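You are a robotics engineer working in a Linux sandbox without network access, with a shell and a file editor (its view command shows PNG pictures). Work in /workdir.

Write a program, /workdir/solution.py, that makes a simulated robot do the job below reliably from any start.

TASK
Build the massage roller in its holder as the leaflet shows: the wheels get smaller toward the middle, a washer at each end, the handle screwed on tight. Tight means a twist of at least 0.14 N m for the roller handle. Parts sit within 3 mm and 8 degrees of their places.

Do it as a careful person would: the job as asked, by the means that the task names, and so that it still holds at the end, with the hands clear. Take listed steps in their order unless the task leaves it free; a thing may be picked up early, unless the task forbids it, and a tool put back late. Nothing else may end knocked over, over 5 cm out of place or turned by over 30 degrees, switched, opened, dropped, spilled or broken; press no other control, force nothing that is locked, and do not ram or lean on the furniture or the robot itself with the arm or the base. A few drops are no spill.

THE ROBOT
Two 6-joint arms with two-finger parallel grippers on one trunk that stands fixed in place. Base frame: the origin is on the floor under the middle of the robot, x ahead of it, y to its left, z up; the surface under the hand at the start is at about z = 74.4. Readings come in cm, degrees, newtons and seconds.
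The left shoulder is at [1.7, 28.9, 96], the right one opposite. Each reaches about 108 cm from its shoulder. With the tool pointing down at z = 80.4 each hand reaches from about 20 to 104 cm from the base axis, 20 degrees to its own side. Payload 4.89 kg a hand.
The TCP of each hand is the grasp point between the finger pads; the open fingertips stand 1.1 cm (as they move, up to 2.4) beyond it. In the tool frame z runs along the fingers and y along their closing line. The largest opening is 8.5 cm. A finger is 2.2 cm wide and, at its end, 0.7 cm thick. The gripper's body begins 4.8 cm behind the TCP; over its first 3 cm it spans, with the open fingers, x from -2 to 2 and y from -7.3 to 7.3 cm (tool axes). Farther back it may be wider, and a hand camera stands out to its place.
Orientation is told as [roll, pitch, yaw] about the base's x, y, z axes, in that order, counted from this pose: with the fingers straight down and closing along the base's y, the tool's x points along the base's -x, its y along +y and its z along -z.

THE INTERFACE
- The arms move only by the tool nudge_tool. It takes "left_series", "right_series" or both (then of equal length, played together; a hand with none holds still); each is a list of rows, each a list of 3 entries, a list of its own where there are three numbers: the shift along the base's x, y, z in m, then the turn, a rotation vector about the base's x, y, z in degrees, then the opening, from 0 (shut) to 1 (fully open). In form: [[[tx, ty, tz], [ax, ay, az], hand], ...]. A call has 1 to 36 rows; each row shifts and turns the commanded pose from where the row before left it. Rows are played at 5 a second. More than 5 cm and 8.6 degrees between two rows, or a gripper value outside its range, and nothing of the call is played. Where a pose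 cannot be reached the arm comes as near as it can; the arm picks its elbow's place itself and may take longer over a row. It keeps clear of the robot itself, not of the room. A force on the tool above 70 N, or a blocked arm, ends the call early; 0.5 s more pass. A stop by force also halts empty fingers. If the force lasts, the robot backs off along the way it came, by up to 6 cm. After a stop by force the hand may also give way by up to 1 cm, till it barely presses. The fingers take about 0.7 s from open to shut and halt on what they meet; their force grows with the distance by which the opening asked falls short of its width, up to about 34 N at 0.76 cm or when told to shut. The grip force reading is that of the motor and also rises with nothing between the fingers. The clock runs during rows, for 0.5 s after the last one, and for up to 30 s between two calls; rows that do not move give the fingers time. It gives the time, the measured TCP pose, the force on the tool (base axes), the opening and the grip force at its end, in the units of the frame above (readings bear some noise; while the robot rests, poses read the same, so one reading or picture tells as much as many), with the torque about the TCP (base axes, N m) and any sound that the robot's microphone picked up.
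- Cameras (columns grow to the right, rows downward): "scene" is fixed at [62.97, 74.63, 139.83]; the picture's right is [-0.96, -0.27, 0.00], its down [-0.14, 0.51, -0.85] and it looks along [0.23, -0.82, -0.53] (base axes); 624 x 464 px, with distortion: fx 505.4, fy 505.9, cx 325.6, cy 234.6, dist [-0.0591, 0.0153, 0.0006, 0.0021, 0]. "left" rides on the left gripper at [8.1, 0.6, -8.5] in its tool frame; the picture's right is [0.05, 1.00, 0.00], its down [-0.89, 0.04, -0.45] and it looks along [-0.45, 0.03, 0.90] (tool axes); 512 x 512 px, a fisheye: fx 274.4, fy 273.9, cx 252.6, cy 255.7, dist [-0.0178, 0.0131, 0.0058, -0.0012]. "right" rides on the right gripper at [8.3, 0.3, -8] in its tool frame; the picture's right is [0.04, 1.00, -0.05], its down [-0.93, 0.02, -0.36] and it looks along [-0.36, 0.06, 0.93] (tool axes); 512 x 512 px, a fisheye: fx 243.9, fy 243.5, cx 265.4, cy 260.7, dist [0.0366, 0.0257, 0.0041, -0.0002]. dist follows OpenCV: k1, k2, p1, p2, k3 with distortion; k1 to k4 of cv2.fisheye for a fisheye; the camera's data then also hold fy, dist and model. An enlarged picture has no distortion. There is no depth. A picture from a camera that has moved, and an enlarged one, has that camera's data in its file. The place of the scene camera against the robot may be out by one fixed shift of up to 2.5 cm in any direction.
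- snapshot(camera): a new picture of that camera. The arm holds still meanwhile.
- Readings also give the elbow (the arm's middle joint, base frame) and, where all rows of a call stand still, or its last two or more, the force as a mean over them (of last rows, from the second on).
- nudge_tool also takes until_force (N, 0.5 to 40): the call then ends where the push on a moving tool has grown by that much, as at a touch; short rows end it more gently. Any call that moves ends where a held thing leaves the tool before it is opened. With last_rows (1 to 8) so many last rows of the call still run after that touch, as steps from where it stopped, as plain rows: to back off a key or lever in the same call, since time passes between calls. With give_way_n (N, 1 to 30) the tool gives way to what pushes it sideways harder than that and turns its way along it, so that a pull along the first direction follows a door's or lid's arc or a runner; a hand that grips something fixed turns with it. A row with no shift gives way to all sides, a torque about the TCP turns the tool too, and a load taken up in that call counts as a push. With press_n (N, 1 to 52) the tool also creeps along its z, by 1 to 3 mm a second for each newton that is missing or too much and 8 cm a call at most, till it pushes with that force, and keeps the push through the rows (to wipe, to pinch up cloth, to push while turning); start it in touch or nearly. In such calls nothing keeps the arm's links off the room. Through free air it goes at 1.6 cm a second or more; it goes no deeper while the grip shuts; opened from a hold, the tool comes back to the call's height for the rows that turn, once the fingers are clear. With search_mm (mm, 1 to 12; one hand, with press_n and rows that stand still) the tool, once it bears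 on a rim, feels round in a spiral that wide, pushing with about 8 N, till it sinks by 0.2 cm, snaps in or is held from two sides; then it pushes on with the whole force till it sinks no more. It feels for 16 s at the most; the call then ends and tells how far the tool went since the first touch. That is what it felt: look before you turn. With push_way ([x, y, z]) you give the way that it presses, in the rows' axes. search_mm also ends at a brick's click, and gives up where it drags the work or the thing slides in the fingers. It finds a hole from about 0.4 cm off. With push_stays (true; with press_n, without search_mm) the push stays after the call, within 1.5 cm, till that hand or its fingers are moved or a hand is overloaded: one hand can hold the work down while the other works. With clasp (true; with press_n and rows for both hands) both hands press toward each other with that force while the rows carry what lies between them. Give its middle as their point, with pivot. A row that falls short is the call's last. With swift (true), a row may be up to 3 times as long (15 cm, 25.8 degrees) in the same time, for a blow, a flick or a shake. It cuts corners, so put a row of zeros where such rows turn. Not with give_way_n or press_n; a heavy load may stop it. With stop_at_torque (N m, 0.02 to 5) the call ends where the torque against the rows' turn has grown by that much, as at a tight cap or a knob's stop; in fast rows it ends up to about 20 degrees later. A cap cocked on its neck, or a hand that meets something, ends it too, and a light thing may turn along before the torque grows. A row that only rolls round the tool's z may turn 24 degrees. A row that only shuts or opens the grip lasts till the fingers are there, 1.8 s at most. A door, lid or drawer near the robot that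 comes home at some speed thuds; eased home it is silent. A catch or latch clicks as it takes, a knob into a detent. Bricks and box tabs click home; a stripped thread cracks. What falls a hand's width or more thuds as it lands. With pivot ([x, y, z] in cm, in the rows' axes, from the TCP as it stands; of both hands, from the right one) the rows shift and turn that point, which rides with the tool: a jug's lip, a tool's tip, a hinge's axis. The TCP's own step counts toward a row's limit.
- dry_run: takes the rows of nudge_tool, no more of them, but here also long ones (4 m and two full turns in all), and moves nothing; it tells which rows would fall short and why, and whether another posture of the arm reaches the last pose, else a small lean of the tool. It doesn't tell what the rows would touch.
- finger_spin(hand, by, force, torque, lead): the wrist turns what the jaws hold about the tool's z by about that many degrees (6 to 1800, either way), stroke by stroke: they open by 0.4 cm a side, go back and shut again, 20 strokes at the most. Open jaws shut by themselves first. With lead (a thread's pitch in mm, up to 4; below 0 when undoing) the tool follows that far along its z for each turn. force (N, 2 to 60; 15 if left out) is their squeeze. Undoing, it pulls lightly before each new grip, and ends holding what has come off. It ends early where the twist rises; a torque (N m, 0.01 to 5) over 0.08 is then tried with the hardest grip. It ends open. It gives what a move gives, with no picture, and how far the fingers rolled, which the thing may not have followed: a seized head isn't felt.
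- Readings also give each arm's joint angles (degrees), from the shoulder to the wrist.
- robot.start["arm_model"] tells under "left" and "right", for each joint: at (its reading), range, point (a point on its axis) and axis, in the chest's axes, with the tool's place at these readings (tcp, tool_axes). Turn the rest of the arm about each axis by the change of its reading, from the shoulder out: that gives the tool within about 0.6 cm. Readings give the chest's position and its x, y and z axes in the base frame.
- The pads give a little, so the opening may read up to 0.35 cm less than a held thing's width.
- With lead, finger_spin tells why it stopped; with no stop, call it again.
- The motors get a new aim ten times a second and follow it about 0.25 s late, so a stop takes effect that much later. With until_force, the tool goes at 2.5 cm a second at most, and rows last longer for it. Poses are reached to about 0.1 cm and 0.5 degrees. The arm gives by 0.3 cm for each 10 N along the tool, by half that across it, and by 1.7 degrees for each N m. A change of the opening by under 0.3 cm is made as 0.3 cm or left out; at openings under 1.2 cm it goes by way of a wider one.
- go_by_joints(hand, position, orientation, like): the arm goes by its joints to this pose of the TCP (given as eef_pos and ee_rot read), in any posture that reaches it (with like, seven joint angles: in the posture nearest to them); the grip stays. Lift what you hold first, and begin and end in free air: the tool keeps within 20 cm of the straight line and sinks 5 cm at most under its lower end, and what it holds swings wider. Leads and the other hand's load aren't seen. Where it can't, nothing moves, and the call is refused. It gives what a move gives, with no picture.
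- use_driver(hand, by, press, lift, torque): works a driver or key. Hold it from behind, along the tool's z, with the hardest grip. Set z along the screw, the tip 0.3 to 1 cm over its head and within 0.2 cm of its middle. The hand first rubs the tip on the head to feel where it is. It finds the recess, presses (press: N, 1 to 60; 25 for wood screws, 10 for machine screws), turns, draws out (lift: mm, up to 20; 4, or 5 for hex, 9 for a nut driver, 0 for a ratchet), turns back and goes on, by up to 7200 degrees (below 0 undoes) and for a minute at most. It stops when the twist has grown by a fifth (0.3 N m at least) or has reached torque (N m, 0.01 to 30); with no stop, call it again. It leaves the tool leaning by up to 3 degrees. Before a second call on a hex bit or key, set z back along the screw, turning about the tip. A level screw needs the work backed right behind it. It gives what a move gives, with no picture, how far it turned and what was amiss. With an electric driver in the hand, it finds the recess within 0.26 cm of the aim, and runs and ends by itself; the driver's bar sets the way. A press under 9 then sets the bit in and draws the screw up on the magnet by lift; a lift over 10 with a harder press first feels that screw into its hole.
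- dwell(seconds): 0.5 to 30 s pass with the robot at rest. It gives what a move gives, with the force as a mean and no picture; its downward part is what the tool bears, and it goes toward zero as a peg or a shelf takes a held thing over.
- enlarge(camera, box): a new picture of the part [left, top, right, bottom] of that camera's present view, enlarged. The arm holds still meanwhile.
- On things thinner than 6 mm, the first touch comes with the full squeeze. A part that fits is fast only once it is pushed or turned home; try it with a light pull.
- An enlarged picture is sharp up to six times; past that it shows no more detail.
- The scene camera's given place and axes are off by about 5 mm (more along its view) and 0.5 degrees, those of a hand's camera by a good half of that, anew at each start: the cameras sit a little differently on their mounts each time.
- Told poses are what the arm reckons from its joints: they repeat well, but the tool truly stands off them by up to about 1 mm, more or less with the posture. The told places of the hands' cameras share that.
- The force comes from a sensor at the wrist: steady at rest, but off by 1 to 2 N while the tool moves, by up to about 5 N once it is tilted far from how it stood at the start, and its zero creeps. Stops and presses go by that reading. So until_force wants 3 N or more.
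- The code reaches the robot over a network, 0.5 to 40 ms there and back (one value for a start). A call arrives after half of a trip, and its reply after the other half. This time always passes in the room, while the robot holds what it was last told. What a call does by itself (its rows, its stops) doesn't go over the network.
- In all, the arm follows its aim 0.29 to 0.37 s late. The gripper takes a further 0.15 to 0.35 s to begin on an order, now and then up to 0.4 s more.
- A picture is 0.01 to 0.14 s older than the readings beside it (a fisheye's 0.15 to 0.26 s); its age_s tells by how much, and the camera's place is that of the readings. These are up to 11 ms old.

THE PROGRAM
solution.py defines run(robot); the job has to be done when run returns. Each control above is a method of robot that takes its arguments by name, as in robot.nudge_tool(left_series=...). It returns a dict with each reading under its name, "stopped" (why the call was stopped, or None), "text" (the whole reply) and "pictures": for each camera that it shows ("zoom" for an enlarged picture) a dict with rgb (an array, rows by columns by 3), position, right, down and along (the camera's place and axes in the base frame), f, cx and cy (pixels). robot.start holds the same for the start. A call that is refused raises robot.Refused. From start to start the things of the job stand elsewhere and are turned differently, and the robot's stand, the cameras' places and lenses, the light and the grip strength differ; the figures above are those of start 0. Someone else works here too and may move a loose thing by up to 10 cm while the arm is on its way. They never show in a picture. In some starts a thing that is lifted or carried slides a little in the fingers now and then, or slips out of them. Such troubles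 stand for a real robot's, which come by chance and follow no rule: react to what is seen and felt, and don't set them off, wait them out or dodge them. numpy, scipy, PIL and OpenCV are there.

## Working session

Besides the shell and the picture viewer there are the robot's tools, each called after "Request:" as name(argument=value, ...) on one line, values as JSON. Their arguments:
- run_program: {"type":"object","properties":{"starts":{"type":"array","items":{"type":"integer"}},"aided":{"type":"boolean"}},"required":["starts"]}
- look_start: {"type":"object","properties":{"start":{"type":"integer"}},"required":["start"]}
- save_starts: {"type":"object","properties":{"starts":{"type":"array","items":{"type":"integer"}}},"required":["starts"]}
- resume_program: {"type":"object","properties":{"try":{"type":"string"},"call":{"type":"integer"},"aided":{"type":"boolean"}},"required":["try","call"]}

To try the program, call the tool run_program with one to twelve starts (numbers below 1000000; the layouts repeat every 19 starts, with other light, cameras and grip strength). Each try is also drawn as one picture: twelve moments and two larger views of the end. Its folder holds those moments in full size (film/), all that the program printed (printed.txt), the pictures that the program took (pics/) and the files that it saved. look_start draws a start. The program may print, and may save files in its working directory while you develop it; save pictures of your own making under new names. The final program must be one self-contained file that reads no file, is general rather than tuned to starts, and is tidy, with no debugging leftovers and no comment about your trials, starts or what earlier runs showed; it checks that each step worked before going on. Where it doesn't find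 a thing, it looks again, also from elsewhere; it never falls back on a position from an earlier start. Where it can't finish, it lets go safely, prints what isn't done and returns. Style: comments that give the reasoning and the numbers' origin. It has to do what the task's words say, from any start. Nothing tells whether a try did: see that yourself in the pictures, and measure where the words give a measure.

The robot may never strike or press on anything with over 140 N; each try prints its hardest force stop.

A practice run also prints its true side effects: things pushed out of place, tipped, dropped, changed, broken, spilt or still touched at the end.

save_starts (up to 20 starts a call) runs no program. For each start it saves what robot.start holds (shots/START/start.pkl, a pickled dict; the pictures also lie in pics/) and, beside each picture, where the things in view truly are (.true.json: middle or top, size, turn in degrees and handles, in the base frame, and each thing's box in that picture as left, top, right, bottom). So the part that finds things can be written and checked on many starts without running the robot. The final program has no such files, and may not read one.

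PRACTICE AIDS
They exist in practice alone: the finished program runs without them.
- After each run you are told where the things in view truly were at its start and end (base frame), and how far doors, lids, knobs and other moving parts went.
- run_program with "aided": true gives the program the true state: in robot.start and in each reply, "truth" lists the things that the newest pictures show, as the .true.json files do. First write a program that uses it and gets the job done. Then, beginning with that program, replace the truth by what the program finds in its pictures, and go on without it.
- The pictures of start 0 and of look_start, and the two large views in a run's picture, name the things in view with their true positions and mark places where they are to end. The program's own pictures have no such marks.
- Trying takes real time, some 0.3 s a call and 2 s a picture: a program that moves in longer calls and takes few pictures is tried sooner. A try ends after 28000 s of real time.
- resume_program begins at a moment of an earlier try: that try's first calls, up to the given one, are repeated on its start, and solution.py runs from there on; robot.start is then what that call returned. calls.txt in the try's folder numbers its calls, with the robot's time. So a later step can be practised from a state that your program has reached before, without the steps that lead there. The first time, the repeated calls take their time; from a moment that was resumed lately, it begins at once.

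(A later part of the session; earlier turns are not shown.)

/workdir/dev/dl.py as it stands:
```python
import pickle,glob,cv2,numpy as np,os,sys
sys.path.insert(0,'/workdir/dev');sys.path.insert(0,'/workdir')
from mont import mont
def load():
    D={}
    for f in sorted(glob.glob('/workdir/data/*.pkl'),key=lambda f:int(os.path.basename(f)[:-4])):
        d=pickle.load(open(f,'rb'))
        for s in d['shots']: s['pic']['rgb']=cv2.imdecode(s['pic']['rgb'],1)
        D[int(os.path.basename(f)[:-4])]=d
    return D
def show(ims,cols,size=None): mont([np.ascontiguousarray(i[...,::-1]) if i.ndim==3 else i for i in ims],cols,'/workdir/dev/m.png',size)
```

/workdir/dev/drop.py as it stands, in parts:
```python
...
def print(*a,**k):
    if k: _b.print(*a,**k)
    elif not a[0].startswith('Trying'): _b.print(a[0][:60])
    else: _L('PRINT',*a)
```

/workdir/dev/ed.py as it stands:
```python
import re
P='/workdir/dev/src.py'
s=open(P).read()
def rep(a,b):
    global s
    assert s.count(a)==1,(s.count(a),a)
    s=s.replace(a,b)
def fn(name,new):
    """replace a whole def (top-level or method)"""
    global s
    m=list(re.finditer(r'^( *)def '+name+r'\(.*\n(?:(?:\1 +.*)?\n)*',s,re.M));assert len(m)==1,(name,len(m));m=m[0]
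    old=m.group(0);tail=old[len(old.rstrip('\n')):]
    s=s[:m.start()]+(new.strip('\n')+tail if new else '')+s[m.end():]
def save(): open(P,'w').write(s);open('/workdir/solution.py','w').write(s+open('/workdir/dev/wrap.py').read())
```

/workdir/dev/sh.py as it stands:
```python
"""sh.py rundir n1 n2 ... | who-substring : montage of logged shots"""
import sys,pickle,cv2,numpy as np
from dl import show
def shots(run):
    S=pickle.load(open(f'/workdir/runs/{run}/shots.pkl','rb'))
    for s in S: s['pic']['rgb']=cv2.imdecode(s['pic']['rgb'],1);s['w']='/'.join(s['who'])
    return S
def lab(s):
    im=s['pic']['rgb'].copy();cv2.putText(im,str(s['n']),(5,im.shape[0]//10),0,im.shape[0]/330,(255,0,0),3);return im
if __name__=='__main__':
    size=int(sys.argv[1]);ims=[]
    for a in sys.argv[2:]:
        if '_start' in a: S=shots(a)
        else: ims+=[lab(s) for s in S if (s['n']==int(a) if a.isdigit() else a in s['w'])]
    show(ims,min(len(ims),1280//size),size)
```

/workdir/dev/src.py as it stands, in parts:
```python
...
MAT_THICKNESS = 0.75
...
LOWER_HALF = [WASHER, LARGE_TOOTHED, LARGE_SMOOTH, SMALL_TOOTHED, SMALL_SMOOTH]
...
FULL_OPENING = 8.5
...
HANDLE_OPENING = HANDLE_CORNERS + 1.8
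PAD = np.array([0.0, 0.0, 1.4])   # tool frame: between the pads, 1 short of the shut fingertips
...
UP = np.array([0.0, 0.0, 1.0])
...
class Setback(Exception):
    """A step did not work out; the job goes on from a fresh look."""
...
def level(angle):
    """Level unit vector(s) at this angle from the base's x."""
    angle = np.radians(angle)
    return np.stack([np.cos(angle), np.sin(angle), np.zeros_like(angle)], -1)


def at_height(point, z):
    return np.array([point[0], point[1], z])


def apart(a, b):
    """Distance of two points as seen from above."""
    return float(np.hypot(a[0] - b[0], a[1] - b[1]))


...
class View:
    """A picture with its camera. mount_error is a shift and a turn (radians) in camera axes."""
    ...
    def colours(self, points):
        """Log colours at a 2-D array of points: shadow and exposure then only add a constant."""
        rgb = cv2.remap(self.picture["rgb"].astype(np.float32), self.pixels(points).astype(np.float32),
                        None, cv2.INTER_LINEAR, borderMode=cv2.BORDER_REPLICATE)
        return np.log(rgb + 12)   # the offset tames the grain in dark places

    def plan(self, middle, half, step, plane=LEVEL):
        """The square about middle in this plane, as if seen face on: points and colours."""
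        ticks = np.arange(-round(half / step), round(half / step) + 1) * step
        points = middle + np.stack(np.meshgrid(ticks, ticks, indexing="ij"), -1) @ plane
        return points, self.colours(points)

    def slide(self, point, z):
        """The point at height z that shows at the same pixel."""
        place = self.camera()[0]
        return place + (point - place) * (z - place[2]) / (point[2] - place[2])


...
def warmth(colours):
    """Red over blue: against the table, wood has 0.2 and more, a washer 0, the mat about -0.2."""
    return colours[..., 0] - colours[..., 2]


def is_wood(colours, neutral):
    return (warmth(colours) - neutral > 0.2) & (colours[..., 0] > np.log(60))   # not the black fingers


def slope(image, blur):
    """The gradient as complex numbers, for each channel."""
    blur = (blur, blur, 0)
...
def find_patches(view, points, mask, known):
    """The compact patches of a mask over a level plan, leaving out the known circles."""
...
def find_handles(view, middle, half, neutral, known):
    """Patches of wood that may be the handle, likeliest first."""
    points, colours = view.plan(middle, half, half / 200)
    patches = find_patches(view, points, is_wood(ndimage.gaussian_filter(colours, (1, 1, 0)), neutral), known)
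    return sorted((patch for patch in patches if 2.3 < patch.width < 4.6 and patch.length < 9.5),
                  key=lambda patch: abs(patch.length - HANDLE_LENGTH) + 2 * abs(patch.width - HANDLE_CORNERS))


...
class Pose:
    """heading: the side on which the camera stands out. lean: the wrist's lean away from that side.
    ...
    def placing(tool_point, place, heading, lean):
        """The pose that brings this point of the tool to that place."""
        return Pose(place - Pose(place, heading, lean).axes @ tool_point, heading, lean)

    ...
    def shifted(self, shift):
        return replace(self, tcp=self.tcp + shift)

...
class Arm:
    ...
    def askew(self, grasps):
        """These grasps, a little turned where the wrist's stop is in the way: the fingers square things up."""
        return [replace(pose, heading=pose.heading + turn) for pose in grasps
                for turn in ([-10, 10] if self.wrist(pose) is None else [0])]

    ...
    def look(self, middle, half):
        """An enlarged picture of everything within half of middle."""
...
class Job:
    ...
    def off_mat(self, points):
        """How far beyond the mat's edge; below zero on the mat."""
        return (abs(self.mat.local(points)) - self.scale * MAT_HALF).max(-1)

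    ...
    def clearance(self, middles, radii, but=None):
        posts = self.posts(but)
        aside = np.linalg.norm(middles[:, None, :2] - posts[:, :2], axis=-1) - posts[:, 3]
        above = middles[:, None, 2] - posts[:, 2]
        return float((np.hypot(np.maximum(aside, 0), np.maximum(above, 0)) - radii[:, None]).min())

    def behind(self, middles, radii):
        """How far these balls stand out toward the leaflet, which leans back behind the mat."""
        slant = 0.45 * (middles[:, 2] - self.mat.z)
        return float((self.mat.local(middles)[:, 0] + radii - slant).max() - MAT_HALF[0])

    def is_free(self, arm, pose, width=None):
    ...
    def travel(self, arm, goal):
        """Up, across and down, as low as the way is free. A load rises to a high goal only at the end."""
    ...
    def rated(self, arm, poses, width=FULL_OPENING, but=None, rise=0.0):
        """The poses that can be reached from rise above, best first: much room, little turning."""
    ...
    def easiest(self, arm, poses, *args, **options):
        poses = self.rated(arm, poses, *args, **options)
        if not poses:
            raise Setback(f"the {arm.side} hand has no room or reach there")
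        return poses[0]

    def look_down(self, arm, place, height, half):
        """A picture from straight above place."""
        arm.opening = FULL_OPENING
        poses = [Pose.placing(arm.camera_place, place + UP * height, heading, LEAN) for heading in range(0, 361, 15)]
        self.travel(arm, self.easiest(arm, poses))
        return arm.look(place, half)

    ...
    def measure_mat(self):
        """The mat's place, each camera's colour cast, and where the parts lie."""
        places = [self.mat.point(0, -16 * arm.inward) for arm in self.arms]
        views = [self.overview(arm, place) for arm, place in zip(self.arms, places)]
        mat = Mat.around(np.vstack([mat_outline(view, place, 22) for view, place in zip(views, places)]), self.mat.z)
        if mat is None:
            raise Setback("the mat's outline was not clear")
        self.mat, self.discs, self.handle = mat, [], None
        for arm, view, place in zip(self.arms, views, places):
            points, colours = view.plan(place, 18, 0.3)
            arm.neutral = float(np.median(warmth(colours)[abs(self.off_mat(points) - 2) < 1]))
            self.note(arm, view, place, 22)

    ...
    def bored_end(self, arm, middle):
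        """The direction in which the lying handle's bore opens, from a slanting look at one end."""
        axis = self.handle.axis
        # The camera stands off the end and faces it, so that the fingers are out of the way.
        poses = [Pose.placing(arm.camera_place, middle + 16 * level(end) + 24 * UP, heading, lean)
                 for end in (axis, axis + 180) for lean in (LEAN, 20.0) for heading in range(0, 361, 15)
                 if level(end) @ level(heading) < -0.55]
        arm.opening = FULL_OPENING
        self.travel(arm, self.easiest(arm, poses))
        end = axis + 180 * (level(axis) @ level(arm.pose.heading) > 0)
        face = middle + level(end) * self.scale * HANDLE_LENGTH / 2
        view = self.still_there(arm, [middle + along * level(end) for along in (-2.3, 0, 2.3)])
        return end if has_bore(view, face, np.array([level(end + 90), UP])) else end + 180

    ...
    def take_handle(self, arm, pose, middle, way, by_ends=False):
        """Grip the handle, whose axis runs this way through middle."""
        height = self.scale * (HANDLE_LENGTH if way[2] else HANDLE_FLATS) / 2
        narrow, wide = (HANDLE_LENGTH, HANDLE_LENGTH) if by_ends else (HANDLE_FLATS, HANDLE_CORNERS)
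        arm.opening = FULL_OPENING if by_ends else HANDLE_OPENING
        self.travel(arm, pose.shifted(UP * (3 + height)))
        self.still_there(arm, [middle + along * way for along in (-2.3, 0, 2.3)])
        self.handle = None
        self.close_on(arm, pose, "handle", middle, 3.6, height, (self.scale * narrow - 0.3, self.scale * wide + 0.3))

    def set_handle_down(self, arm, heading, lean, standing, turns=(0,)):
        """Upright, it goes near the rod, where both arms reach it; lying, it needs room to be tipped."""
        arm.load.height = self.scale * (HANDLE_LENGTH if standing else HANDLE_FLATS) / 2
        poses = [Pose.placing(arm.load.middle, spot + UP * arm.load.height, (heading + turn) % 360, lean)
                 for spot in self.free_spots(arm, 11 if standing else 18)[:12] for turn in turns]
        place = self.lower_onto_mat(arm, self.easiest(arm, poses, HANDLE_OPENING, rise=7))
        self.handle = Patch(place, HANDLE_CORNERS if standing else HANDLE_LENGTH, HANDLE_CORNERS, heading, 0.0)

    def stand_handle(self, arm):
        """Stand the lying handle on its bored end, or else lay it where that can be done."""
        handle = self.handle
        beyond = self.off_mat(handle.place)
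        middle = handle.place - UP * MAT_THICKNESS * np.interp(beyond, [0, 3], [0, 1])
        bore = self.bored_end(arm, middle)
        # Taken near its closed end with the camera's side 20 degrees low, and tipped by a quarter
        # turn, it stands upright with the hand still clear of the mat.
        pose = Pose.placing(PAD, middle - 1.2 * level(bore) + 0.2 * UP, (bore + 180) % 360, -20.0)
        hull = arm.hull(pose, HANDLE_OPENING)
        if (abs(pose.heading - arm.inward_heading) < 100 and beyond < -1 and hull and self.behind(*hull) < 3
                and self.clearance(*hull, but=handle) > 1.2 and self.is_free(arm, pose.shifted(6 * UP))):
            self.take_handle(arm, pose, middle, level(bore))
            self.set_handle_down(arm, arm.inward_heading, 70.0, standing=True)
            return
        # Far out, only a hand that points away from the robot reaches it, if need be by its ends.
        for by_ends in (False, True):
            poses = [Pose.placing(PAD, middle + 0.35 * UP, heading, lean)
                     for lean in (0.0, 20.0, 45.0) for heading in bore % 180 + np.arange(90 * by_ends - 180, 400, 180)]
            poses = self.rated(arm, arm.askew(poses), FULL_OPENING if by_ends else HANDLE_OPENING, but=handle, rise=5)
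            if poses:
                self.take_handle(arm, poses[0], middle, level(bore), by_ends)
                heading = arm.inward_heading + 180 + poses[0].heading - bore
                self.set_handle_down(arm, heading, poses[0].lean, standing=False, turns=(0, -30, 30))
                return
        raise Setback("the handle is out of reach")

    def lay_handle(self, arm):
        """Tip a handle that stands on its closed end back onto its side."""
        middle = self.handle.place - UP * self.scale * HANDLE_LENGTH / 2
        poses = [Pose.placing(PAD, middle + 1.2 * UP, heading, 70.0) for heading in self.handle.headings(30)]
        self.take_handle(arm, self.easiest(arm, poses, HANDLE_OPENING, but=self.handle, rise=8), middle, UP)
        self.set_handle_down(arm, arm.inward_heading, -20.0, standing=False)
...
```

```bash
cd /workdir/dev; cat fake.py; cat t4.py
```

```text
"""Kinematic stand-in for planner tests: python fake.py first last [v]"""
import sys,pickle,json,glob,io,contextlib,traceback,collections,time
sys.path.insert(0,'/workdir/dev')
import numpy as np, src
from src import *
np.set_printoptions(precision=1,suppress=True,linewidth=200,legacy='1.25')
KINDS={k.name:k for k in LOWER_HALF}
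def layout(n):
    T={}
    for f in glob.glob(f'/workdir/shots/{n}/**/*.true.json',recursive=True):
        j=json.load(open(f));j=j if isinstance(j,list) else [v for v in j.values() if isinstance(v,list)][0]
        for t in j: T[(t['name'],tuple(t['centre']))]=t
    return pickle.load(open(f'/workdir/shots/{n}/start.pkl','rb')),list(T.values())
class Thing: pass
class Fake:
    class Refused(Exception): pass
    def __init__(s,seed,verbose=False):
        s.rng=r=np.random.default_rng(seed);s.start,T=layout(seed%29);s.v=verbose;s.calls=0
        ax=[t for t in T if 'axle' in t['name']][0]
        s.k=(ax['foot_top_z'][1]-ax['foot_top_z'][0])/21.18;s.tip=at_height(ax['centre'],ax['foot_top_z'][1]);s.z=s.tip[2]-s.k*TIP_HEIGHT
        a=ax['yaw']+90;s.mat=Mat(at_height(s.tip,s.z)-HOLDER_AHEAD*level(a),a);s.things=[]
        for t in T:
            nm=t['name'].replace('end ','').replace('roller ','')
            if nm in KINDS or nm=='handle':
                o=Thing();o.name=nm;o.c=np.array(t['centre'],float);o.ax=level(r.uniform(0,360)) if nm=='handle' else UP.copy();o.on=False;s.things.append(o)
        if seed>=29 and seed%7==0:
            o=[o for o in s.things if o.name=='handle'][0];o.ax=UP*r.choice([-1,1]);s.settle(o)
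        if seed>=29:
            for o in s.things:
                if r.random()<.25:
                    for _ in range(20):
                        c=o.c+r.uniform(3,10)*level(r.uniform(0,360))
                        if apart(c,s.tip)>7 and s.mat.local(c)[0]>-14 and s.mat.local(c)[0]<19 and all(apart(c,p.c)>s.rad(o)+s.rad(p)+.8 for p in s.things if p is not o): o.c=c;s.settle(o);break
        s.tcp={d:np.array(s.start[d+'_eef_pos'],float) for d in('left','right')};s.R={d:TOOL_DOWN.copy() for d in s.tcp};s.w={d:8.5 for d in s.tcp};s.held={d:None for d in s.tcp};s.tz=0;s.screwed=0
    def rad(s,o): return 3.6 if o.name=='handle' else KINDS[o.name].radius*s.k
    def half(s,o): return s.k*((HANDLE_LENGTH if abs(o.ax[2])>.9 else HANDLE_FLATS) if o.name=='handle' else KINDS[o.name].thickness)/2
    def ground(s,p,o=None):
        if o and o.name=='handle' and .3<apart(p,s.tip)<1: return s.tip[2]
        if apart(p,s.tip)<.3: return s.tip[2]-LEAD_IN-s.screwed if o and o.name=='handle' else s.z+s.k*SHOULDER_HEIGHT+sum(2*s.half(q) for q in s.things if q.on)
        return s.z-.75*((abs(s.mat.local(p))-s.k*MAT_HALF).max()>0)
    def settle(s,o):
        o.ax=UP*np.sign(o.ax[2]) if abs(o.ax[2])>.9 else at_height(o.ax,0)/np.hypot(*o.ax[:2])
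        o.c=at_height(o.c,s.ground(o.c,o)+s.half(o));o.on=apart(o.c,s.tip)<.3
    def reply(s,stopped=None):
        s.calls+=1;r={'stopped':stopped,'text':''}
        for d in s.tcp: r.update({d+'_eef_pos':s.tcp[d].copy(),d+'_ee_rot':Rotation.from_matrix(s.R[d]@TOOL_DOWN).as_euler('xyz',degrees=True),d+'_gripper_width':s.w[d],d+'_ft_torque':[0,0,s.tz],d+'_ft_force':[0,0,0]})
        return r
    def nudge_tool(s,until_force=None,**k):
        d='left' if 'left_series' in k else 'right';stop=None;assert len(k[d+'_series'])<=36
        for t,a,op in k[d+'_series']:
            assert np.linalg.norm(t)<=.05 and np.linalg.norm(a)<=8.6
            o=s.held[d];w=op*8.5
            if o and w>s.w[d]: s.settle(o);s.held[d]=o=None;s.tz=0
            if not o:
                s.w[d]=w
                for q in s.things:
                    if w<1 and np.linalg.norm(q.c-s.tcp[d]-s.R[d][:,2]*1.4)<2:
                        s.held[d]=o=q;q.loc=(q.c-s.tcp[d])@s.R[d];q.lax=q.ax@s.R[d];s.w[d]=s.k*((6.7 if abs(q.lax[1])>.7 else 2.6) if q.name=='handle' else 2*KINDS[q.name].radius-.1)
            n=6 if until_force else 1
            for _ in range(n):
                s.tcp[d]=s.tcp[d]+100*np.array(t)/n;s.R[d]=Rotation.from_rotvec(np.array(a)/n,degrees=True).as_matrix()@s.R[d]
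                if o: o.c=s.tcp[d]+s.R[d]@o.loc;o.ax=s.R[d]@o.lax
                if o and s.screwed and a[2]<0: s.tz=.35
                p=s.tcp[d]+s.R[d]@[-1.1,0,fingertip(s.w[d])]
                if until_force and t[2]<-1e-5 and(p[2]<s.ground(p) or o and o.c[2]-s.half(o)<s.ground(o.c,o)): stop='touch';break
            if stop: break
        if s.v: print('   ',d[0],'/'.join(x.name for x in traceback.extract_stack()[6:-3]),s.tcp[d],'h',round(np.degrees(np.arctan2(s.R[d][1,1],s.R[d][0,1]))+90)%360,round(s.w[d],1),stop or '')
        return s.reply(stop)
    def finger_spin(s,hand,**k):
        s.tcp[hand]=s.tcp[hand]-UP*(.44-s.screwed);r=1250*(not s.screwed);s.screwed=.44
        if s.held[hand]: s.settle(s.held[hand])
        s.held[hand]=None;s.w[hand]=3.7;return {**s.reply('torque asked for'),'fingers rolled':r}
    def snapshot(s,camera,box=None):
        L=s.start['pictures'][camera];M=s.R[camera]@TOOL_DOWN
        p={**L,**{a:M@L[a] for a in('right','down','along')},'position':s.tcp[camera]+M@(np.array(L['position'])-s.start[camera+'_eef_pos'])}
        return {**s.reply(),'pictures':{camera:p,'zoom':p}}
    enlarge=snapshot
def patch(F):
    def circle(view,guess,radii,search,bright):
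        c=[at_height(F.tip,F.z+F.k*HOLDER_HEIGHT)] if radii[0]>2 else [F.tip] if bright else [o.c+UP*F.half(o) for o in F.things if o.name!='handle']
        c=min((view.slide(p,guess[2]) for p in c),key=lambda p:apart(p,guess));return c if apart(c,guess)<search else None
    src.find_circle=circle
    src.mat_outline=lambda v,m,h:np.array([v.slide(F.mat.point(a*13*F.k,b*29.85*F.k),m[2])[:2] for a in(1,-1) for b in(1,-1)],np.float32)
    src.find_discs=lambda v,m,h,n:[Disc(KINDS[o.name],v.slide(o.c+UP*F.half(o),m[2])) for o in F.things if o.name!='handle' and not o.on and abs(o.c-m)[:2].max()<h]
    def hs(v,m,h,*a):
        o=[o for o in F.things if o.name=='handle'][0];st=abs(o.ax[2])>.9
        return [Patch(v.slide(o.c+st*UP*F.half(o),m[2]),3.5 if st else 7,2.9,np.degrees(np.arctan2(o.ax[1],o.ax[0]))%180,F.rng.uniform(-30,30))] if abs(o.c-m)[:2].max()<h and not o.on else []
    src.find_handles=hs
    src.has_bore=lambda v,f,p:[o for o in F.things if o.name=='handle'][0].ax@np.cross(*p)>.7
    src.is_wood=lambda c,n:np.ones(3,bool)
    try:
        import fake_more;fake_more.patch(F,src)
    except ImportError: pass
def one(seed,v=False):
    try: F=Fake(seed,v)
    except IndexError: return seed,'nolayout',0,0
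    if len(F.things)!=11: return seed,'nolayout',0,0
    patch(F);out=io.StringIO();t=time.time()
    with contextlib.redirect_stdout(sys.stdout if v else out):
        try: run(F)
        except Exception: print(traceback.format_exc()[-400:])
    c=collections.Counter(l[:70] if not l.startswith(' ') else l for l in out.getvalue().split('\n') if l and 'is built' not in l and 'Not done' not in l)
    return seed,('' if all(o.on for o in F.things) else 'FAIL ')+'; '.join(f'{k} x{n}' for k,n in c.items()),F.calls,time.time()-t
if __name__=='__main__':
    if len(sys.argv)==2: print(one(int(sys.argv[1]),True))
    else:
        import multiprocessing as mp
        R=mp.Pool().map(one,range(int(sys.argv[1]),int(sys.argv[2])),1);R=[r for r in R if r[1]!='nolayout']
        for r in [r for r in R if r[1]][:25]: print(r[:3])
        print(len(R),'runs',sum('FAIL' in r[1] for r in R),'fail; calls',np.percentile([r[2] for r in R],[0,50,100]),'cpu',max(r[3] for r in R))
from sh import *
from src import *
import src,glob,os
np.set_printoptions(precision=2,suppress=True,linewidth=200,legacy='1.25')
def pim(v,c,h): 
    p,col=v.plan(np.array(c,float),h,h/80);return np.clip(np.exp(col)-12,0,255).astype(np.uint8)
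ims=[];tot=0
for run in sorted(sum((glob.glob('/workdir/runs/'+a+'*') for a in sys.argv[1:]),[])):
    seen=set()
    for s in shots(os.path.basename(run)):
        if not('overview' in s['w'] or 'take_disc/look_down' in s['w']) or 'measure_mat' in s['w']: continue
        v=View(s['pic'],s['err'])
        for t in s['truth']:
            if not('wheel' in t['name'] or 'washer' in t['name']) or t['centre'][2]>79: continue
            c=at_height(t['centre'],t['foot_top_z'][1])
            if apart(c,s['pic']['position'])>(20 if 'overview' in s['w'] else 11): continue
            key=(tuple(t['centre']),tuple(np.round(s['pic']['position'])))
            if key in seen: continue
            seen.add(key);tot+=1
            m=v.slide(c,s['mat_z']+1.2)
            f=[d for d in find_discs(v,m,2,s['neutral']) if apart(d.place,m)<.6]
            if not f or f[0].kind.name not in t['name']:
                step=.07;p,col=v.plan(m,2,step);field=slope(col,1);field=(field**2).sum(-1)/((abs(field)**2).sum(-1)+.0012)
                print(len(ims),run[-11:],s['n'],t['name'],c-s['pic']['position'],round(ring_votes(field,.48/step,2)[22:36,22:36].max(),2),getattr(disc_kind(v,m,s['neutral']),'name',None));ims.append(pim(v,m,4))
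print(tot)
if ims: show(ims[:32],8,160)
```

```bash
cd /workdir/dev; cat > t6.py <<'E'
"""find_handles against the truth on logged shots"""
import sys,glob,os
from sh import *
import src
from src import *
np.set_printoptions(precision=2,suppress=True,linewidth=200,legacy='1.25')
K={k.name:k for k in LOWER_HALF}
def one(run):
    out=[];E=[];ims=[]
    try: S=shots(run)
    except Exception: return out,E,ims
    ax=None
    for s in S:
        a=[t for t in s['truth'] if 'axle' in t['name']]
        if a: ax=a[0]
        if not ('see_handle' in s['w'] or 'overview' in s['w']) or s.get('mat_z') is None or ax is None: continue
        v=View(s['pic'],s['err'])
        h=[t for t in s['truth'] if 'roller handle' in t['name']]
        if not h: continue
        c=np.array(h[0]['centre']);pos=s['pic']['position']
        if apart(c,pos)>22 or c[2]>82: continue
        half=22 if 'overview' in s['w'] else 14 if pos[2]-c[2]>30 else 7
        m=at_height(pos,s['mat_z']+1.2)
        top=max([t['foot_top_z'][1] for t in s['truth'] if ('wheel' in t['name'] or 'washer' in t['name']) and apart(t['centre'],ax['centre'])<1]+[s['mat_z']+7])
        known=[(at_height(ax['centre'],z),3.15) for z in np.linspace(s['mat_z'],top,20)]+[(at_height(t['centre'],t['foot_top_z'][1]),t['size'][0]/2+.5) for t in s['truth'] if 'wheel' in t['name']]
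        f=[p for p in find_handles(v,m,half,s['neutral'],known) if p.place[0]>ax['centre'][0]-20]
        tc=v.slide(c,m[2])
        if not f or apart(f[0].place,tc)>(0.8 if half>20 else .3):
            out.append((run,s['n'],half,[(round(apart(p.place,tc),1),round(p.length,1),round(p.width,1)) for p in f]))
            p,col=v.plan(tc,6,6/80);ims.append(np.clip(np.exp(col)-12,0,255).astype(np.uint8))
        elif half==7: E.append((apart(f[0].place,tc),f[0].standing))
    return out,E,ims
if __name__=='__main__':
    import multiprocessing as mp
    R=mp.Pool(4).map(one,[r for r in sorted(os.listdir('../runs')) if r.startswith(tuple(sys.argv[1:]))])
    O=sum((r[0] for r in R),[]);E=np.array(sum((r[1] for r in R),[]));ims=sum((r[2] for r in R),[])
    for o in O[:25]: print(o)
    print(len(O),'misses; close errors',len(E),np.percentile(E[:,0],[50,90,100]),'standing',E[E[:,1]>0,0])
    if ims: show(ims[:32],8,160)
E
OMP_NUM_THREADS=1 python t6.py 013 015 | tail -3
python - <<'E'
from ed import *
fn('is_wood','''
def is_wood(colours, neutral):
    """Overexposed wood is less warm, since its red is clipped first. Very dark places don't count."""
    red = np.exp(colours[..., 0])
    return (warmth(colours) - neutral > np.interp(red, [130, 250, 265], [0.2, 0.13, 0.07])) & (red > 60)
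''')
rep('''            arm.neutral = float(np.median(warmth(colours)[abs(self.off_mat(points) - 2) < 1]))
''','''            table = colours[abs(self.off_mat(points) - 2) < 1]
            arm.neutral = float(np.median(warmth(table[table[:, 0] <= np.median(table[:, 0])])))   # not clipped
''')
rep('''        """The direction in which the lying handle's bore opens, from a slanting look at one end."""''',
'''        """The direction in which the lying handle's bore opens, or None if neither end can be looked at."""''')
rep('''        arm.opening = FULL_OPENING
        self.travel(arm, self.easiest(arm, poses))
        end = axis''','''        poses = self.rated(arm, poses)
        if not poses:
            return None
        arm.opening = FULL_OPENING
        self.travel(arm, poses[0])
        end = axis''')
rep('''        view = self.still_there(arm, [middle + along * level(end) for along in (-2.3, 0, 2.3)])
''','''        view = self.still_there(arm, middle, level(end))
''')
fn('still_there','''
    def still_there(self, arm, middle, way):
        """A picture of the handle, whose axis should run this way through middle."""
        view = arm.look(middle, 5)
        points = middle + np.linspace(-2.7, 2.7, 10)[None, :, None] * way
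        if is_wood(view.colours(points), arm.neutral).sum() < 8:   # the bore may hide two
            raise Setback("the handle has been moved")
        return view
''')
rep('''        self.still_there(arm, [middle + along * way for along in (-2.3, 0, 2.3)])
''','''        self.still_there(arm, middle, way)
''')
fn('stand_handle','''
    def stand_handle(self, arm):
        """Stand the lying handle on its bored end, or else lay it where that can be done."""
        handle = self.handle
        beyond = self.off_mat(handle.place)
        middle = handle.place - UP * MAT_THICKNESS * np.interp(beyond, [0, 3], [0, 1])
        bore = self.bored_end(arm, middle)
        if bore is None:
            return self.turn_handle(arm, middle, handle.axis)
        # Taken near its closed end with the camera's side 20 degrees low, and tipped by a quarter
        # turn, it stands upright with the hand still clear of the mat.
        pose = Pose.placing(PAD, middle - 1.2 * level(bore) + 0.2 * UP, (bore + 180) % 360, -20.0)
        hull = arm.hull(pose, HANDLE_OPENING)
        if not (abs(pose.heading - arm.inward_heading) < 100 and beyond < -1 and hull and self.behind(*hull) < 3
                and self.clearance(*hull, but=handle) > 1.2 and self.is_free(arm, pose.shifted(6 * UP))):
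            return self.turn_handle(arm, middle, bore)
        self.take_handle(arm, pose, middle, level(bore))
        return self.set_handle_down(arm, arm.inward_heading, 70.0, standing=True)

    def turn_handle(self, arm, middle, bore):
        """Lay the handle on a free part of the mat, with its bore pointing away from the rod."""
        # Far out, only a hand that points away from the robot reaches it, if need be by its ends.
        for by_ends in (False, True):
            poses = [Pose.placing(PAD, middle + 0.35 * UP, heading, lean)
                     for lean in (0.0, 20.0, 45.0) for heading in bore % 180 + np.arange(90 * by_ends - 180, 400, 180)]
            opening = FULL_OPENING if by_ends else HANDLE_OPENING
            for pose in self.rated(arm, arm.askew(poses), opening, but=self.handle, rise=5):
                self.take_handle(arm, pose, middle, level(bore), by_ends)
                heading = arm.inward_heading + 180 + pose.heading - bore
                return self.set_handle_down(arm, heading, pose.lean, standing=False, turns=(0, -30, 30))
        raise Setback("the handle is out of reach")
''')
save()
E
OMP_NUM_THREADS=1 python t6.py 013 015; nproc
```

```text
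('015_start7', 644, 14, [])
('015_start7', 683, 14, [])
20 misses; close errors 30 [0.09 0.15 0.17] standing [0.14 0.09 0.03 0.13 0.05 0.17 0.13 0.09 0.03]
('015_start3', 632, 14, [])
1 misses; close errors 31 [0.09 0.15 0.17] standing [0.14 0.11 0.03 0.12 0.06 0.16 0.12 0.09 0.11]
2
```

```bash
cd /workdir/dev; python - <<'E'
from sh import *
from src import *
S={s['n']:s for s in shots('015_start3')}
ims=[]
for n in (632,644,621,520):
    s=S[n];v=View(s['pic'],s['err']);c=np.array([t for t in s['truth'] if 'roller handle' in t['name']][0]['centre'])
    p,col=v.plan(v.slide(c,s['mat_z']+1.2),5,.07);col2=ndimage.gaussian_filter(col,(1,1,0))
    im=np.clip(np.exp(col)-12,0,255).astype(np.uint8);m=is_wood(col2,s['neutral'])
    ims+=[im,(np.dstack([m]*3)*255).astype(np.uint8)];print(im[71,55:90:4].tolist())
show(ims,4,240)
E
```

```text
[[253, 246, 193], [254, 253, 213], [255, 255, 215], [254, 254, 214], [252, 252, 210], [254, 254, 208], [254, 252, 198], [255, 253, 197], [255, 255, 209]]
[[254, 243, 192], [254, 243, 193], [253, 240, 193], [253, 241, 192], [254, 242, 194], [253, 235, 186], [254, 231, 180], [254, 231, 181], [254, 244, 195]]
[[208, 163, 125], [202, 153, 108], [254, 198, 141], [254, 208, 150], [254, 200, 143], [248, 183, 128], [245, 179, 124], [251, 193, 138], [250, 198, 146]]
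[[218, 173, 123], [221, 170, 122], [253, 238, 176], [252, 254, 192], [254, 253, 195], [255, 243, 184], [255, 229, 168], [255, 238, 178], [253, 202, 143]]
```

View /workdir/dev/m.png

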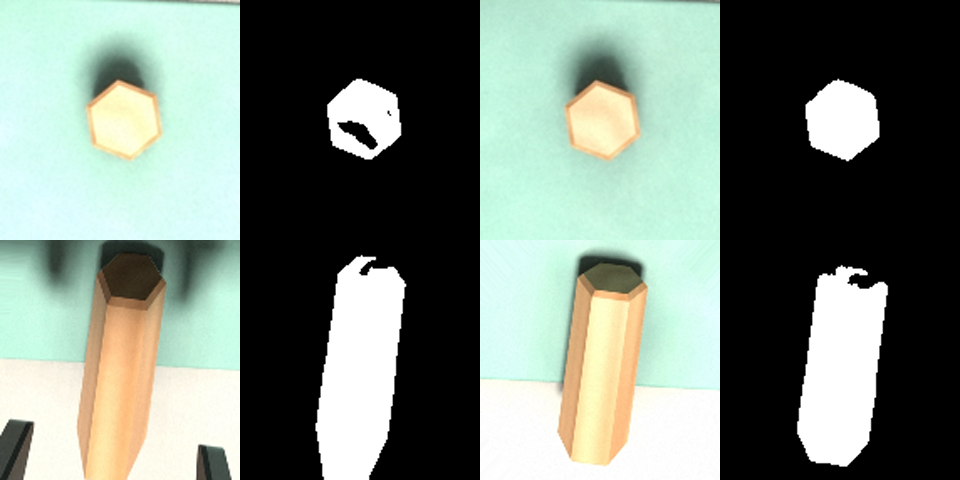

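```bash
cd /workdir/dev; python - <<'E'
from ed import *
rep('''    patches = find_patches(view, points, is_wood(ndimage.gaussian_filter(colours, (1, 1, 0)), neutral), known)
''','''    wood = is_wood(ndimage.gaussian_filter(colours, (1, 1, 0)), neutral)
    patches = find_patches(view, points, ndimage.binary_fill_holes(wood), known)   # the bore and glare leave holes
''')
save()
E
sed -i 's/np.ones(3,bool)/np.ones(10,bool)/' fake.py
export OMP_NUM_THREADS=1; python t6.py 013 015; timeout 500 python fake.py 29 70
```

```text
0 misses; close errors 31 [0.09 0.15 0.17] standing [0.14 0.11 0.03 0.12 0.06 0.16 0.12 0.09 0.11]
(63, 'Trying again: the right hand has no room or reach there. x2', 381)
33 runs 0 fail; calls [307. 331. 381.] cpu 3.032374620437622
```

Request:
run_program(starts=[3,7,13,14,16,17], aided=true)

```text
start 3: the program ran to its end; ended at 684 s after 328 calls; force stops 0; side effects: none; picture: runs/016_start3/film.png
truly, at the start (base frame, cm): end washer middle [92.6, 4.7, 75.3], turned 54.0 degrees; large toothed wheel middle [67.7, -34.7, 75.6], turned -40.0 degrees; large smooth wheel middle [69.5, 8.8, 75.6], turned -95.0 degrees; small toothed wheel middle [78.1, -32.7, 75.6], turned -41.0 degrees; small smooth wheel middle [75.3, 0.3, 75.6], turned 74.0 degrees; small smooth wheel middle [69.4, -25.6, 75.6], turned -53.0 degrees; small toothed wheel middle [78.8, 12.0, 75.6], turned 113.0 degrees; large smooth wheel middle [82.6, 5.5, 75.6], turned -22.0 degrees; large toothed wheel middle [80.9, -24.1, 75.6], turned 20.0 degrees; end washer middle [89.9, -29.7, 75.3], turned -153.0 degrees; roller handle middle [89.0, -34.6, 76.2], turned -7.0 degrees; roller axle middle [81.9, -10.6, 86.1], turned -93.0 degrees
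truly, at the end (base frame, cm): end washer middle [81.9, -10.6, 95.0], turned 52.0 degrees; large toothed wheel middle [81.9, -10.6, 93.9], turned -38.0 degrees; large smooth wheel middle [81.9, -10.6, 85.1], turned -94.0 degrees; small toothed wheel middle [81.9, -10.6, 91.0], turned -40.0 degrees; small smooth wheel middle [81.9, -10.6, 88.0], turned 83.0 degrees; small smooth wheel middle [81.9, -10.6, 89.5], turned -51.0 degrees; small toothed wheel middle [81.9, -10.7, 86.6], turned 112.0 degrees; large smooth wheel middle [81.9, -10.6, 92.4], turned -23.0 degrees; large toothed wheel middle [81.9, -10.6, 83.7], turned 23.0 degrees; end washer middle [81.9, -10.7, 82.5], turned -156.0 degrees; roller handle middle [81.9, -10.6, 99.1], turned -23.0 degrees
The roller is built and its handle is tight.

start 7: the program ran to its end; ended at 660 s after 328 calls; force stops 0; side effects: none; picture: runs/016_start7/film.png
truly, at the start (base frame, cm): end washer middle [87.7, 17.9, 74.1], turned -91.0 degrees; large toothed wheel middle [67.0, 23.3, 74.5], turned -35.0 degrees; large smooth wheel middle [68.4, -20.0, 74.5], turned 46.0 degrees; small toothed wheel middle [65.1, 8.9, 74.5], turned 35.0 degrees; small smooth wheel middle [68.5, -13.2, 74.5], turned 116.0 degrees; small smooth wheel middle [78.7, 25.5, 74.5], turned 111.0 degrees; small toothed wheel middle [77.8, -18.4, 74.5], turned -18.0 degrees; large smooth wheel middle [72.3, 18.5, 74.5], turned 96.0 degrees; large toothed wheel middle [78.5, -8.3, 74.5], turned 140.0 degrees; end washer middle [86.2, -8.4, 74.1], turned 124.0 degrees; roller handle middle [91.8, -20.0, 75.0], turned 4.0 degrees; roller axle middle [79.5, 1.8, 84.7], turned -85.0 degrees; roller work board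 middle [76.6, 1.6, 75.1], turned -85.0 degrees
truly, at the end (base frame, cm): end washer middle [79.5, 1.9, 93.4], turned -90.0 degrees; large toothed wheel middle [79.6, 1.8, 92.3], turned -22.0 degrees; large smooth wheel middle [79.6, 1.8, 83.7], turned 57.0 degrees; small toothed wheel middle [79.6, 1.8, 89.5], turned 50.0 degrees; small smooth wheel middle [79.5, 1.8, 86.6], turned 117.0 degrees; small smooth wheel middle [79.6, 1.8, 88.0], turned 119.0 degrees; small toothed wheel middle [79.5, 1.8, 85.2], turned -18.0 degrees; large smooth wheel middle [79.6, 1.8, 90.9], turned 123.0 degrees; large toothed wheel middle [79.6, 1.8, 82.3], turned 152.0 degrees; end washer middle [79.5, 1.8, 81.2], turned 127.0 degrees; roller handle middle [79.5, 1.8, 97.4], turned -45.0 degrees
The roller is built and its handle is tight.

start 13: the program ran to its end; ended at 726 s after 369 calls; force stops 0; side effects: none; picture: runs/016_start13/film.png
truly, at the start (base frame, cm): end washer middle [88.3, -9.9, 74.6], turned 76.0 degrees; large toothed wheel middle [64.7, -46.9, 74.9], turned 173.0 degrees; large smooth wheel middle [66.2, -2.4, 74.9], turned 11.0 degrees; small toothed wheel middle [66.2, -29.1, 74.9], turned 170.0 degrees; small smooth wheel middle [67.5, -10.5, 74.9], turned 76.0 degrees; small smooth wheel middle [77.8, -3.4, 74.9], turned 45.0 degrees; small toothed wheel middle [73.0, -47.4, 74.9], turned -11.0 degrees; large smooth wheel middle [75.8, -35.4, 74.9], turned -84.0 degrees; large toothed wheel middle [77.9, -10.8, 74.9], turned -148.0 degrees; end washer middle [82.2, -37.0, 74.6], turned 69.0 degrees; roller handle middle [90.5, -45.1, 74.7], turned 123.0 degrees
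truly, at the end (base frame, cm): end washer middle [78.2, -23.3, 93.4], turned 85.0 degrees; large toothed wheel middle [78.1, -23.3, 82.5], turned 170.0 degrees; large smooth wheel middle [78.1, -23.3, 90.9], turned 12.0 degrees; small toothed wheel middle [78.2, -23.3, 89.5], turned 170.0 degrees; small smooth wheel middle [78.1, -23.3, 86.7], turned 75.0 degrees; small smooth wheel middle [78.1, -23.2, 88.1], turned 45.0 degrees; small toothed wheel middle [78.1, -23.3, 85.3], turned -11.0 degrees; large smooth wheel middle [78.1, -23.3, 83.9], turned -84.0 degrees; large toothed wheel middle [78.1, -23.3, 92.3], turned -148.0 degrees; end washer middle [78.2, -23.3, 81.5], turned 58.0 degrees; roller handle middle [78.1, -23.3, 97.2], turned -76.0 degrees
Trying again: the handle has been moved.
The roller is built and its handle is tight.

start 14: the program ran to its end; ended at 671 s after 337 calls; force stops 0; side effects: none; picture: runs/016_start14/film.png
truly, at the start (base frame, cm): end washer middle [85.7, -1.1, 75.1], turned -136.0 degrees; large toothed wheel middle [80.5, -30.2, 75.5], turned -43.0 degrees; large smooth wheel middle [66.8, 7.7, 75.5], turned -133.0 degrees; small toothed wheel middle [75.0, -45.1, 75.5], turned 55.0 degrees; small smooth wheel middle [76.6, 7.4, 75.5], turned 98.0 degrees; small smooth wheel middle [64.6, -26.6, 75.5], turned 170.0 degrees; small toothed wheel middle [67.1, -3.0, 75.5], turned -86.0 degrees; large smooth wheel middle [79.6, 1.2, 75.5], turned 176.0 degrees; large toothed wheel middle [61.7, -33.2, 75.5], turned 101.0 degrees; end washer middle [90.1, -29.4, 74.3], turned 163.0 degrees; roller handle middle [83.4, -42.7, 76.0], turned -41.0 degrees; roller axle middle [76.5, -17.0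, 86.0], turned -96.0 degrees
truly, at the end (base frame, cm): end washer middle [76.4, -17.1, 95.1], turned -135.0 degrees; large toothed wheel middle [76.5, -17.1, 83.6], turned -45.0 degrees; large smooth wheel middle [76.4, -17.1, 85.1], turned -131.0 degrees; small toothed wheel middle [76.5, -17.1, 91.0], turned 65.0 degrees; small smooth wheel middle [76.5, -17.1, 88.0], turned 98.0 degrees; small smooth wheel middle [76.4, -17.1, 89.5], turned 169.0 degrees; small toothed wheel middle [76.5, -17.0, 86.5], turned -86.0 degrees; large smooth wheel middle [76.4, -17.1, 92.4], turned 177.0 degrees; large toothed wheel middle [76.5, -17.1, 93.9], turned 109.0 degrees; end washer middle [76.5, -17.0, 82.5], turned -174.0 degrees; roller handle middle [76.5, -17.0, 99.2], turned 47.0 degrees
The roller is built and its handle is tight.

start 16: the program ran to its end; ended at 756 s after 380 calls; force stops 0; side effects: none; picture: runs/016_start16/film.png
truly, at the start (base frame, cm): end washer middle [83.3, 20.8, 74.4], turned 134.0 degrees; large toothed wheel middle [74.9, 18.8, 74.7], turned 118.0 degrees; large smooth wheel middle [70.2, -20.5, 74.7], turned -33.0 degrees; small toothed wheel middle [71.8, 26.5, 74.7], turned -79.0 degrees; small smooth wheel middle [69.8, 9.9, 74.7], turned -72.0 degrees; small smooth wheel middle [70.5, -13.0, 74.7], turned 143.0 degrees; small toothed wheel middle [79.0, -22.1, 74.7], turned 67.0 degrees; large smooth wheel middle [65.5, 22.3, 74.7], turned -24.0 degrees; large toothed wheel middle [76.7, -11.7, 74.7], turned 10.0 degrees; end washer middle [88.5, -9.6, 74.4], turned -133.0 degrees; roller handle middle [93.1, -13.8, 75.1], turned 7.0 degrees; roller axle middle [79.4, 4.4, 85.3],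 turned -83.0 degrees; roller work board middle [76.4, 4.1, 75.4], turned -83.0 degrees
truly, at the end (base frame, cm): end washer middle [79.4, 4.4, 94.4], turned 137.0 degrees; large toothed wheel middle [79.4, 4.4, 93.3], turned 114.0 degrees; large smooth wheel middle [79.4, 4.4, 91.8], turned -21.0 degrees; small toothed wheel middle [79.4, 4.4, 85.8], turned -72.0 degrees; small smooth wheel middle [79.4, 4.4, 87.3], turned -68.0 degrees; small smooth wheel middle [79.4, 4.4, 88.8], turned 147.0 degrees; small toothed wheel middle [79.4, 4.4, 90.3], turned 69.0 degrees; large smooth wheel middle [79.4, 4.5, 84.4], turned -27.0 degrees; large toothed wheel middle [79.4, 4.5, 82.9], turned 15.0 degrees; end washer middle [79.4, 4.4, 81.7], turned -126.0 degrees; roller handle middle [79.4, 4.4, 98.6], turned 178.0 degrees
Trying again: the large smooth wheel is no longer under the hand.
The roller is built and its handle is tight.

start 17: the program ran to its end; ended at 721 s after 342 calls; force stops 0; side effects: none; picture: runs/016_start17/film.png
truly, at the start (base frame, cm): end washer middle [87.6, 0.5, 75.3], turned 94.0 degrees; large toothed wheel middle [79.6, 2.1, 75.6], turned -43.0 degrees; large smooth wheel middle [63.7, -34.7, 75.6], turned -9.0 degrees; small toothed wheel middle [66.8, -25.8, 75.6], turned 152.0 degrees; small smooth wheel middle [81.0, 11.8, 75.6], turned -78.0 degrees; small smooth wheel middle [77.9, -33.9, 75.6], turned -103.0 degrees; small toothed wheel middle [74.1, -8.0, 75.6], turned 118.0 degrees; large smooth wheel middle [77.8, -25.8, 75.6], turned -84.0 degrees; large toothed wheel middle [68.1, 3.9, 75.6], turned -18.0 degrees; end washer middle [86.0, -21.5, 75.3], turned 68.0 degrees; roller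 handle middle [84.4, -32.0, 76.2], turned -131.0 degrees
truly, at the end (base frame, cm): end washer middle [79.1, -12.2, 94.6], turned 97.0 degrees; large toothed wheel middle [79.1, -12.2, 93.5], turned -41.0 degrees; large smooth wheel middle [79.1, -12.2, 92.1], turned -7.0 degrees; small toothed wheel middle [79.0, -12.3, 86.3], turned 157.0 degrees; small smooth wheel middle [79.1, -12.2, 87.8], turned -68.0 degrees; small smooth wheel middle [79.1, -12.3, 89.2], turned -101.0 degrees; small toothed wheel middle [79.1, -12.3, 90.6], turned 118.0 degrees; large smooth wheel middle [79.0, -12.3, 84.9], turned -81.0 degrees; large toothed wheel middle [79.0, -12.2, 83.5], turned -20.0 degrees; end washer middle [79.1, -12.2, 82.4], turned 69.0 degrees; roller handle middle [79.1, -12.3, 98.6], turned -26.0 degrees
The roller is built and its handle is tight.
```

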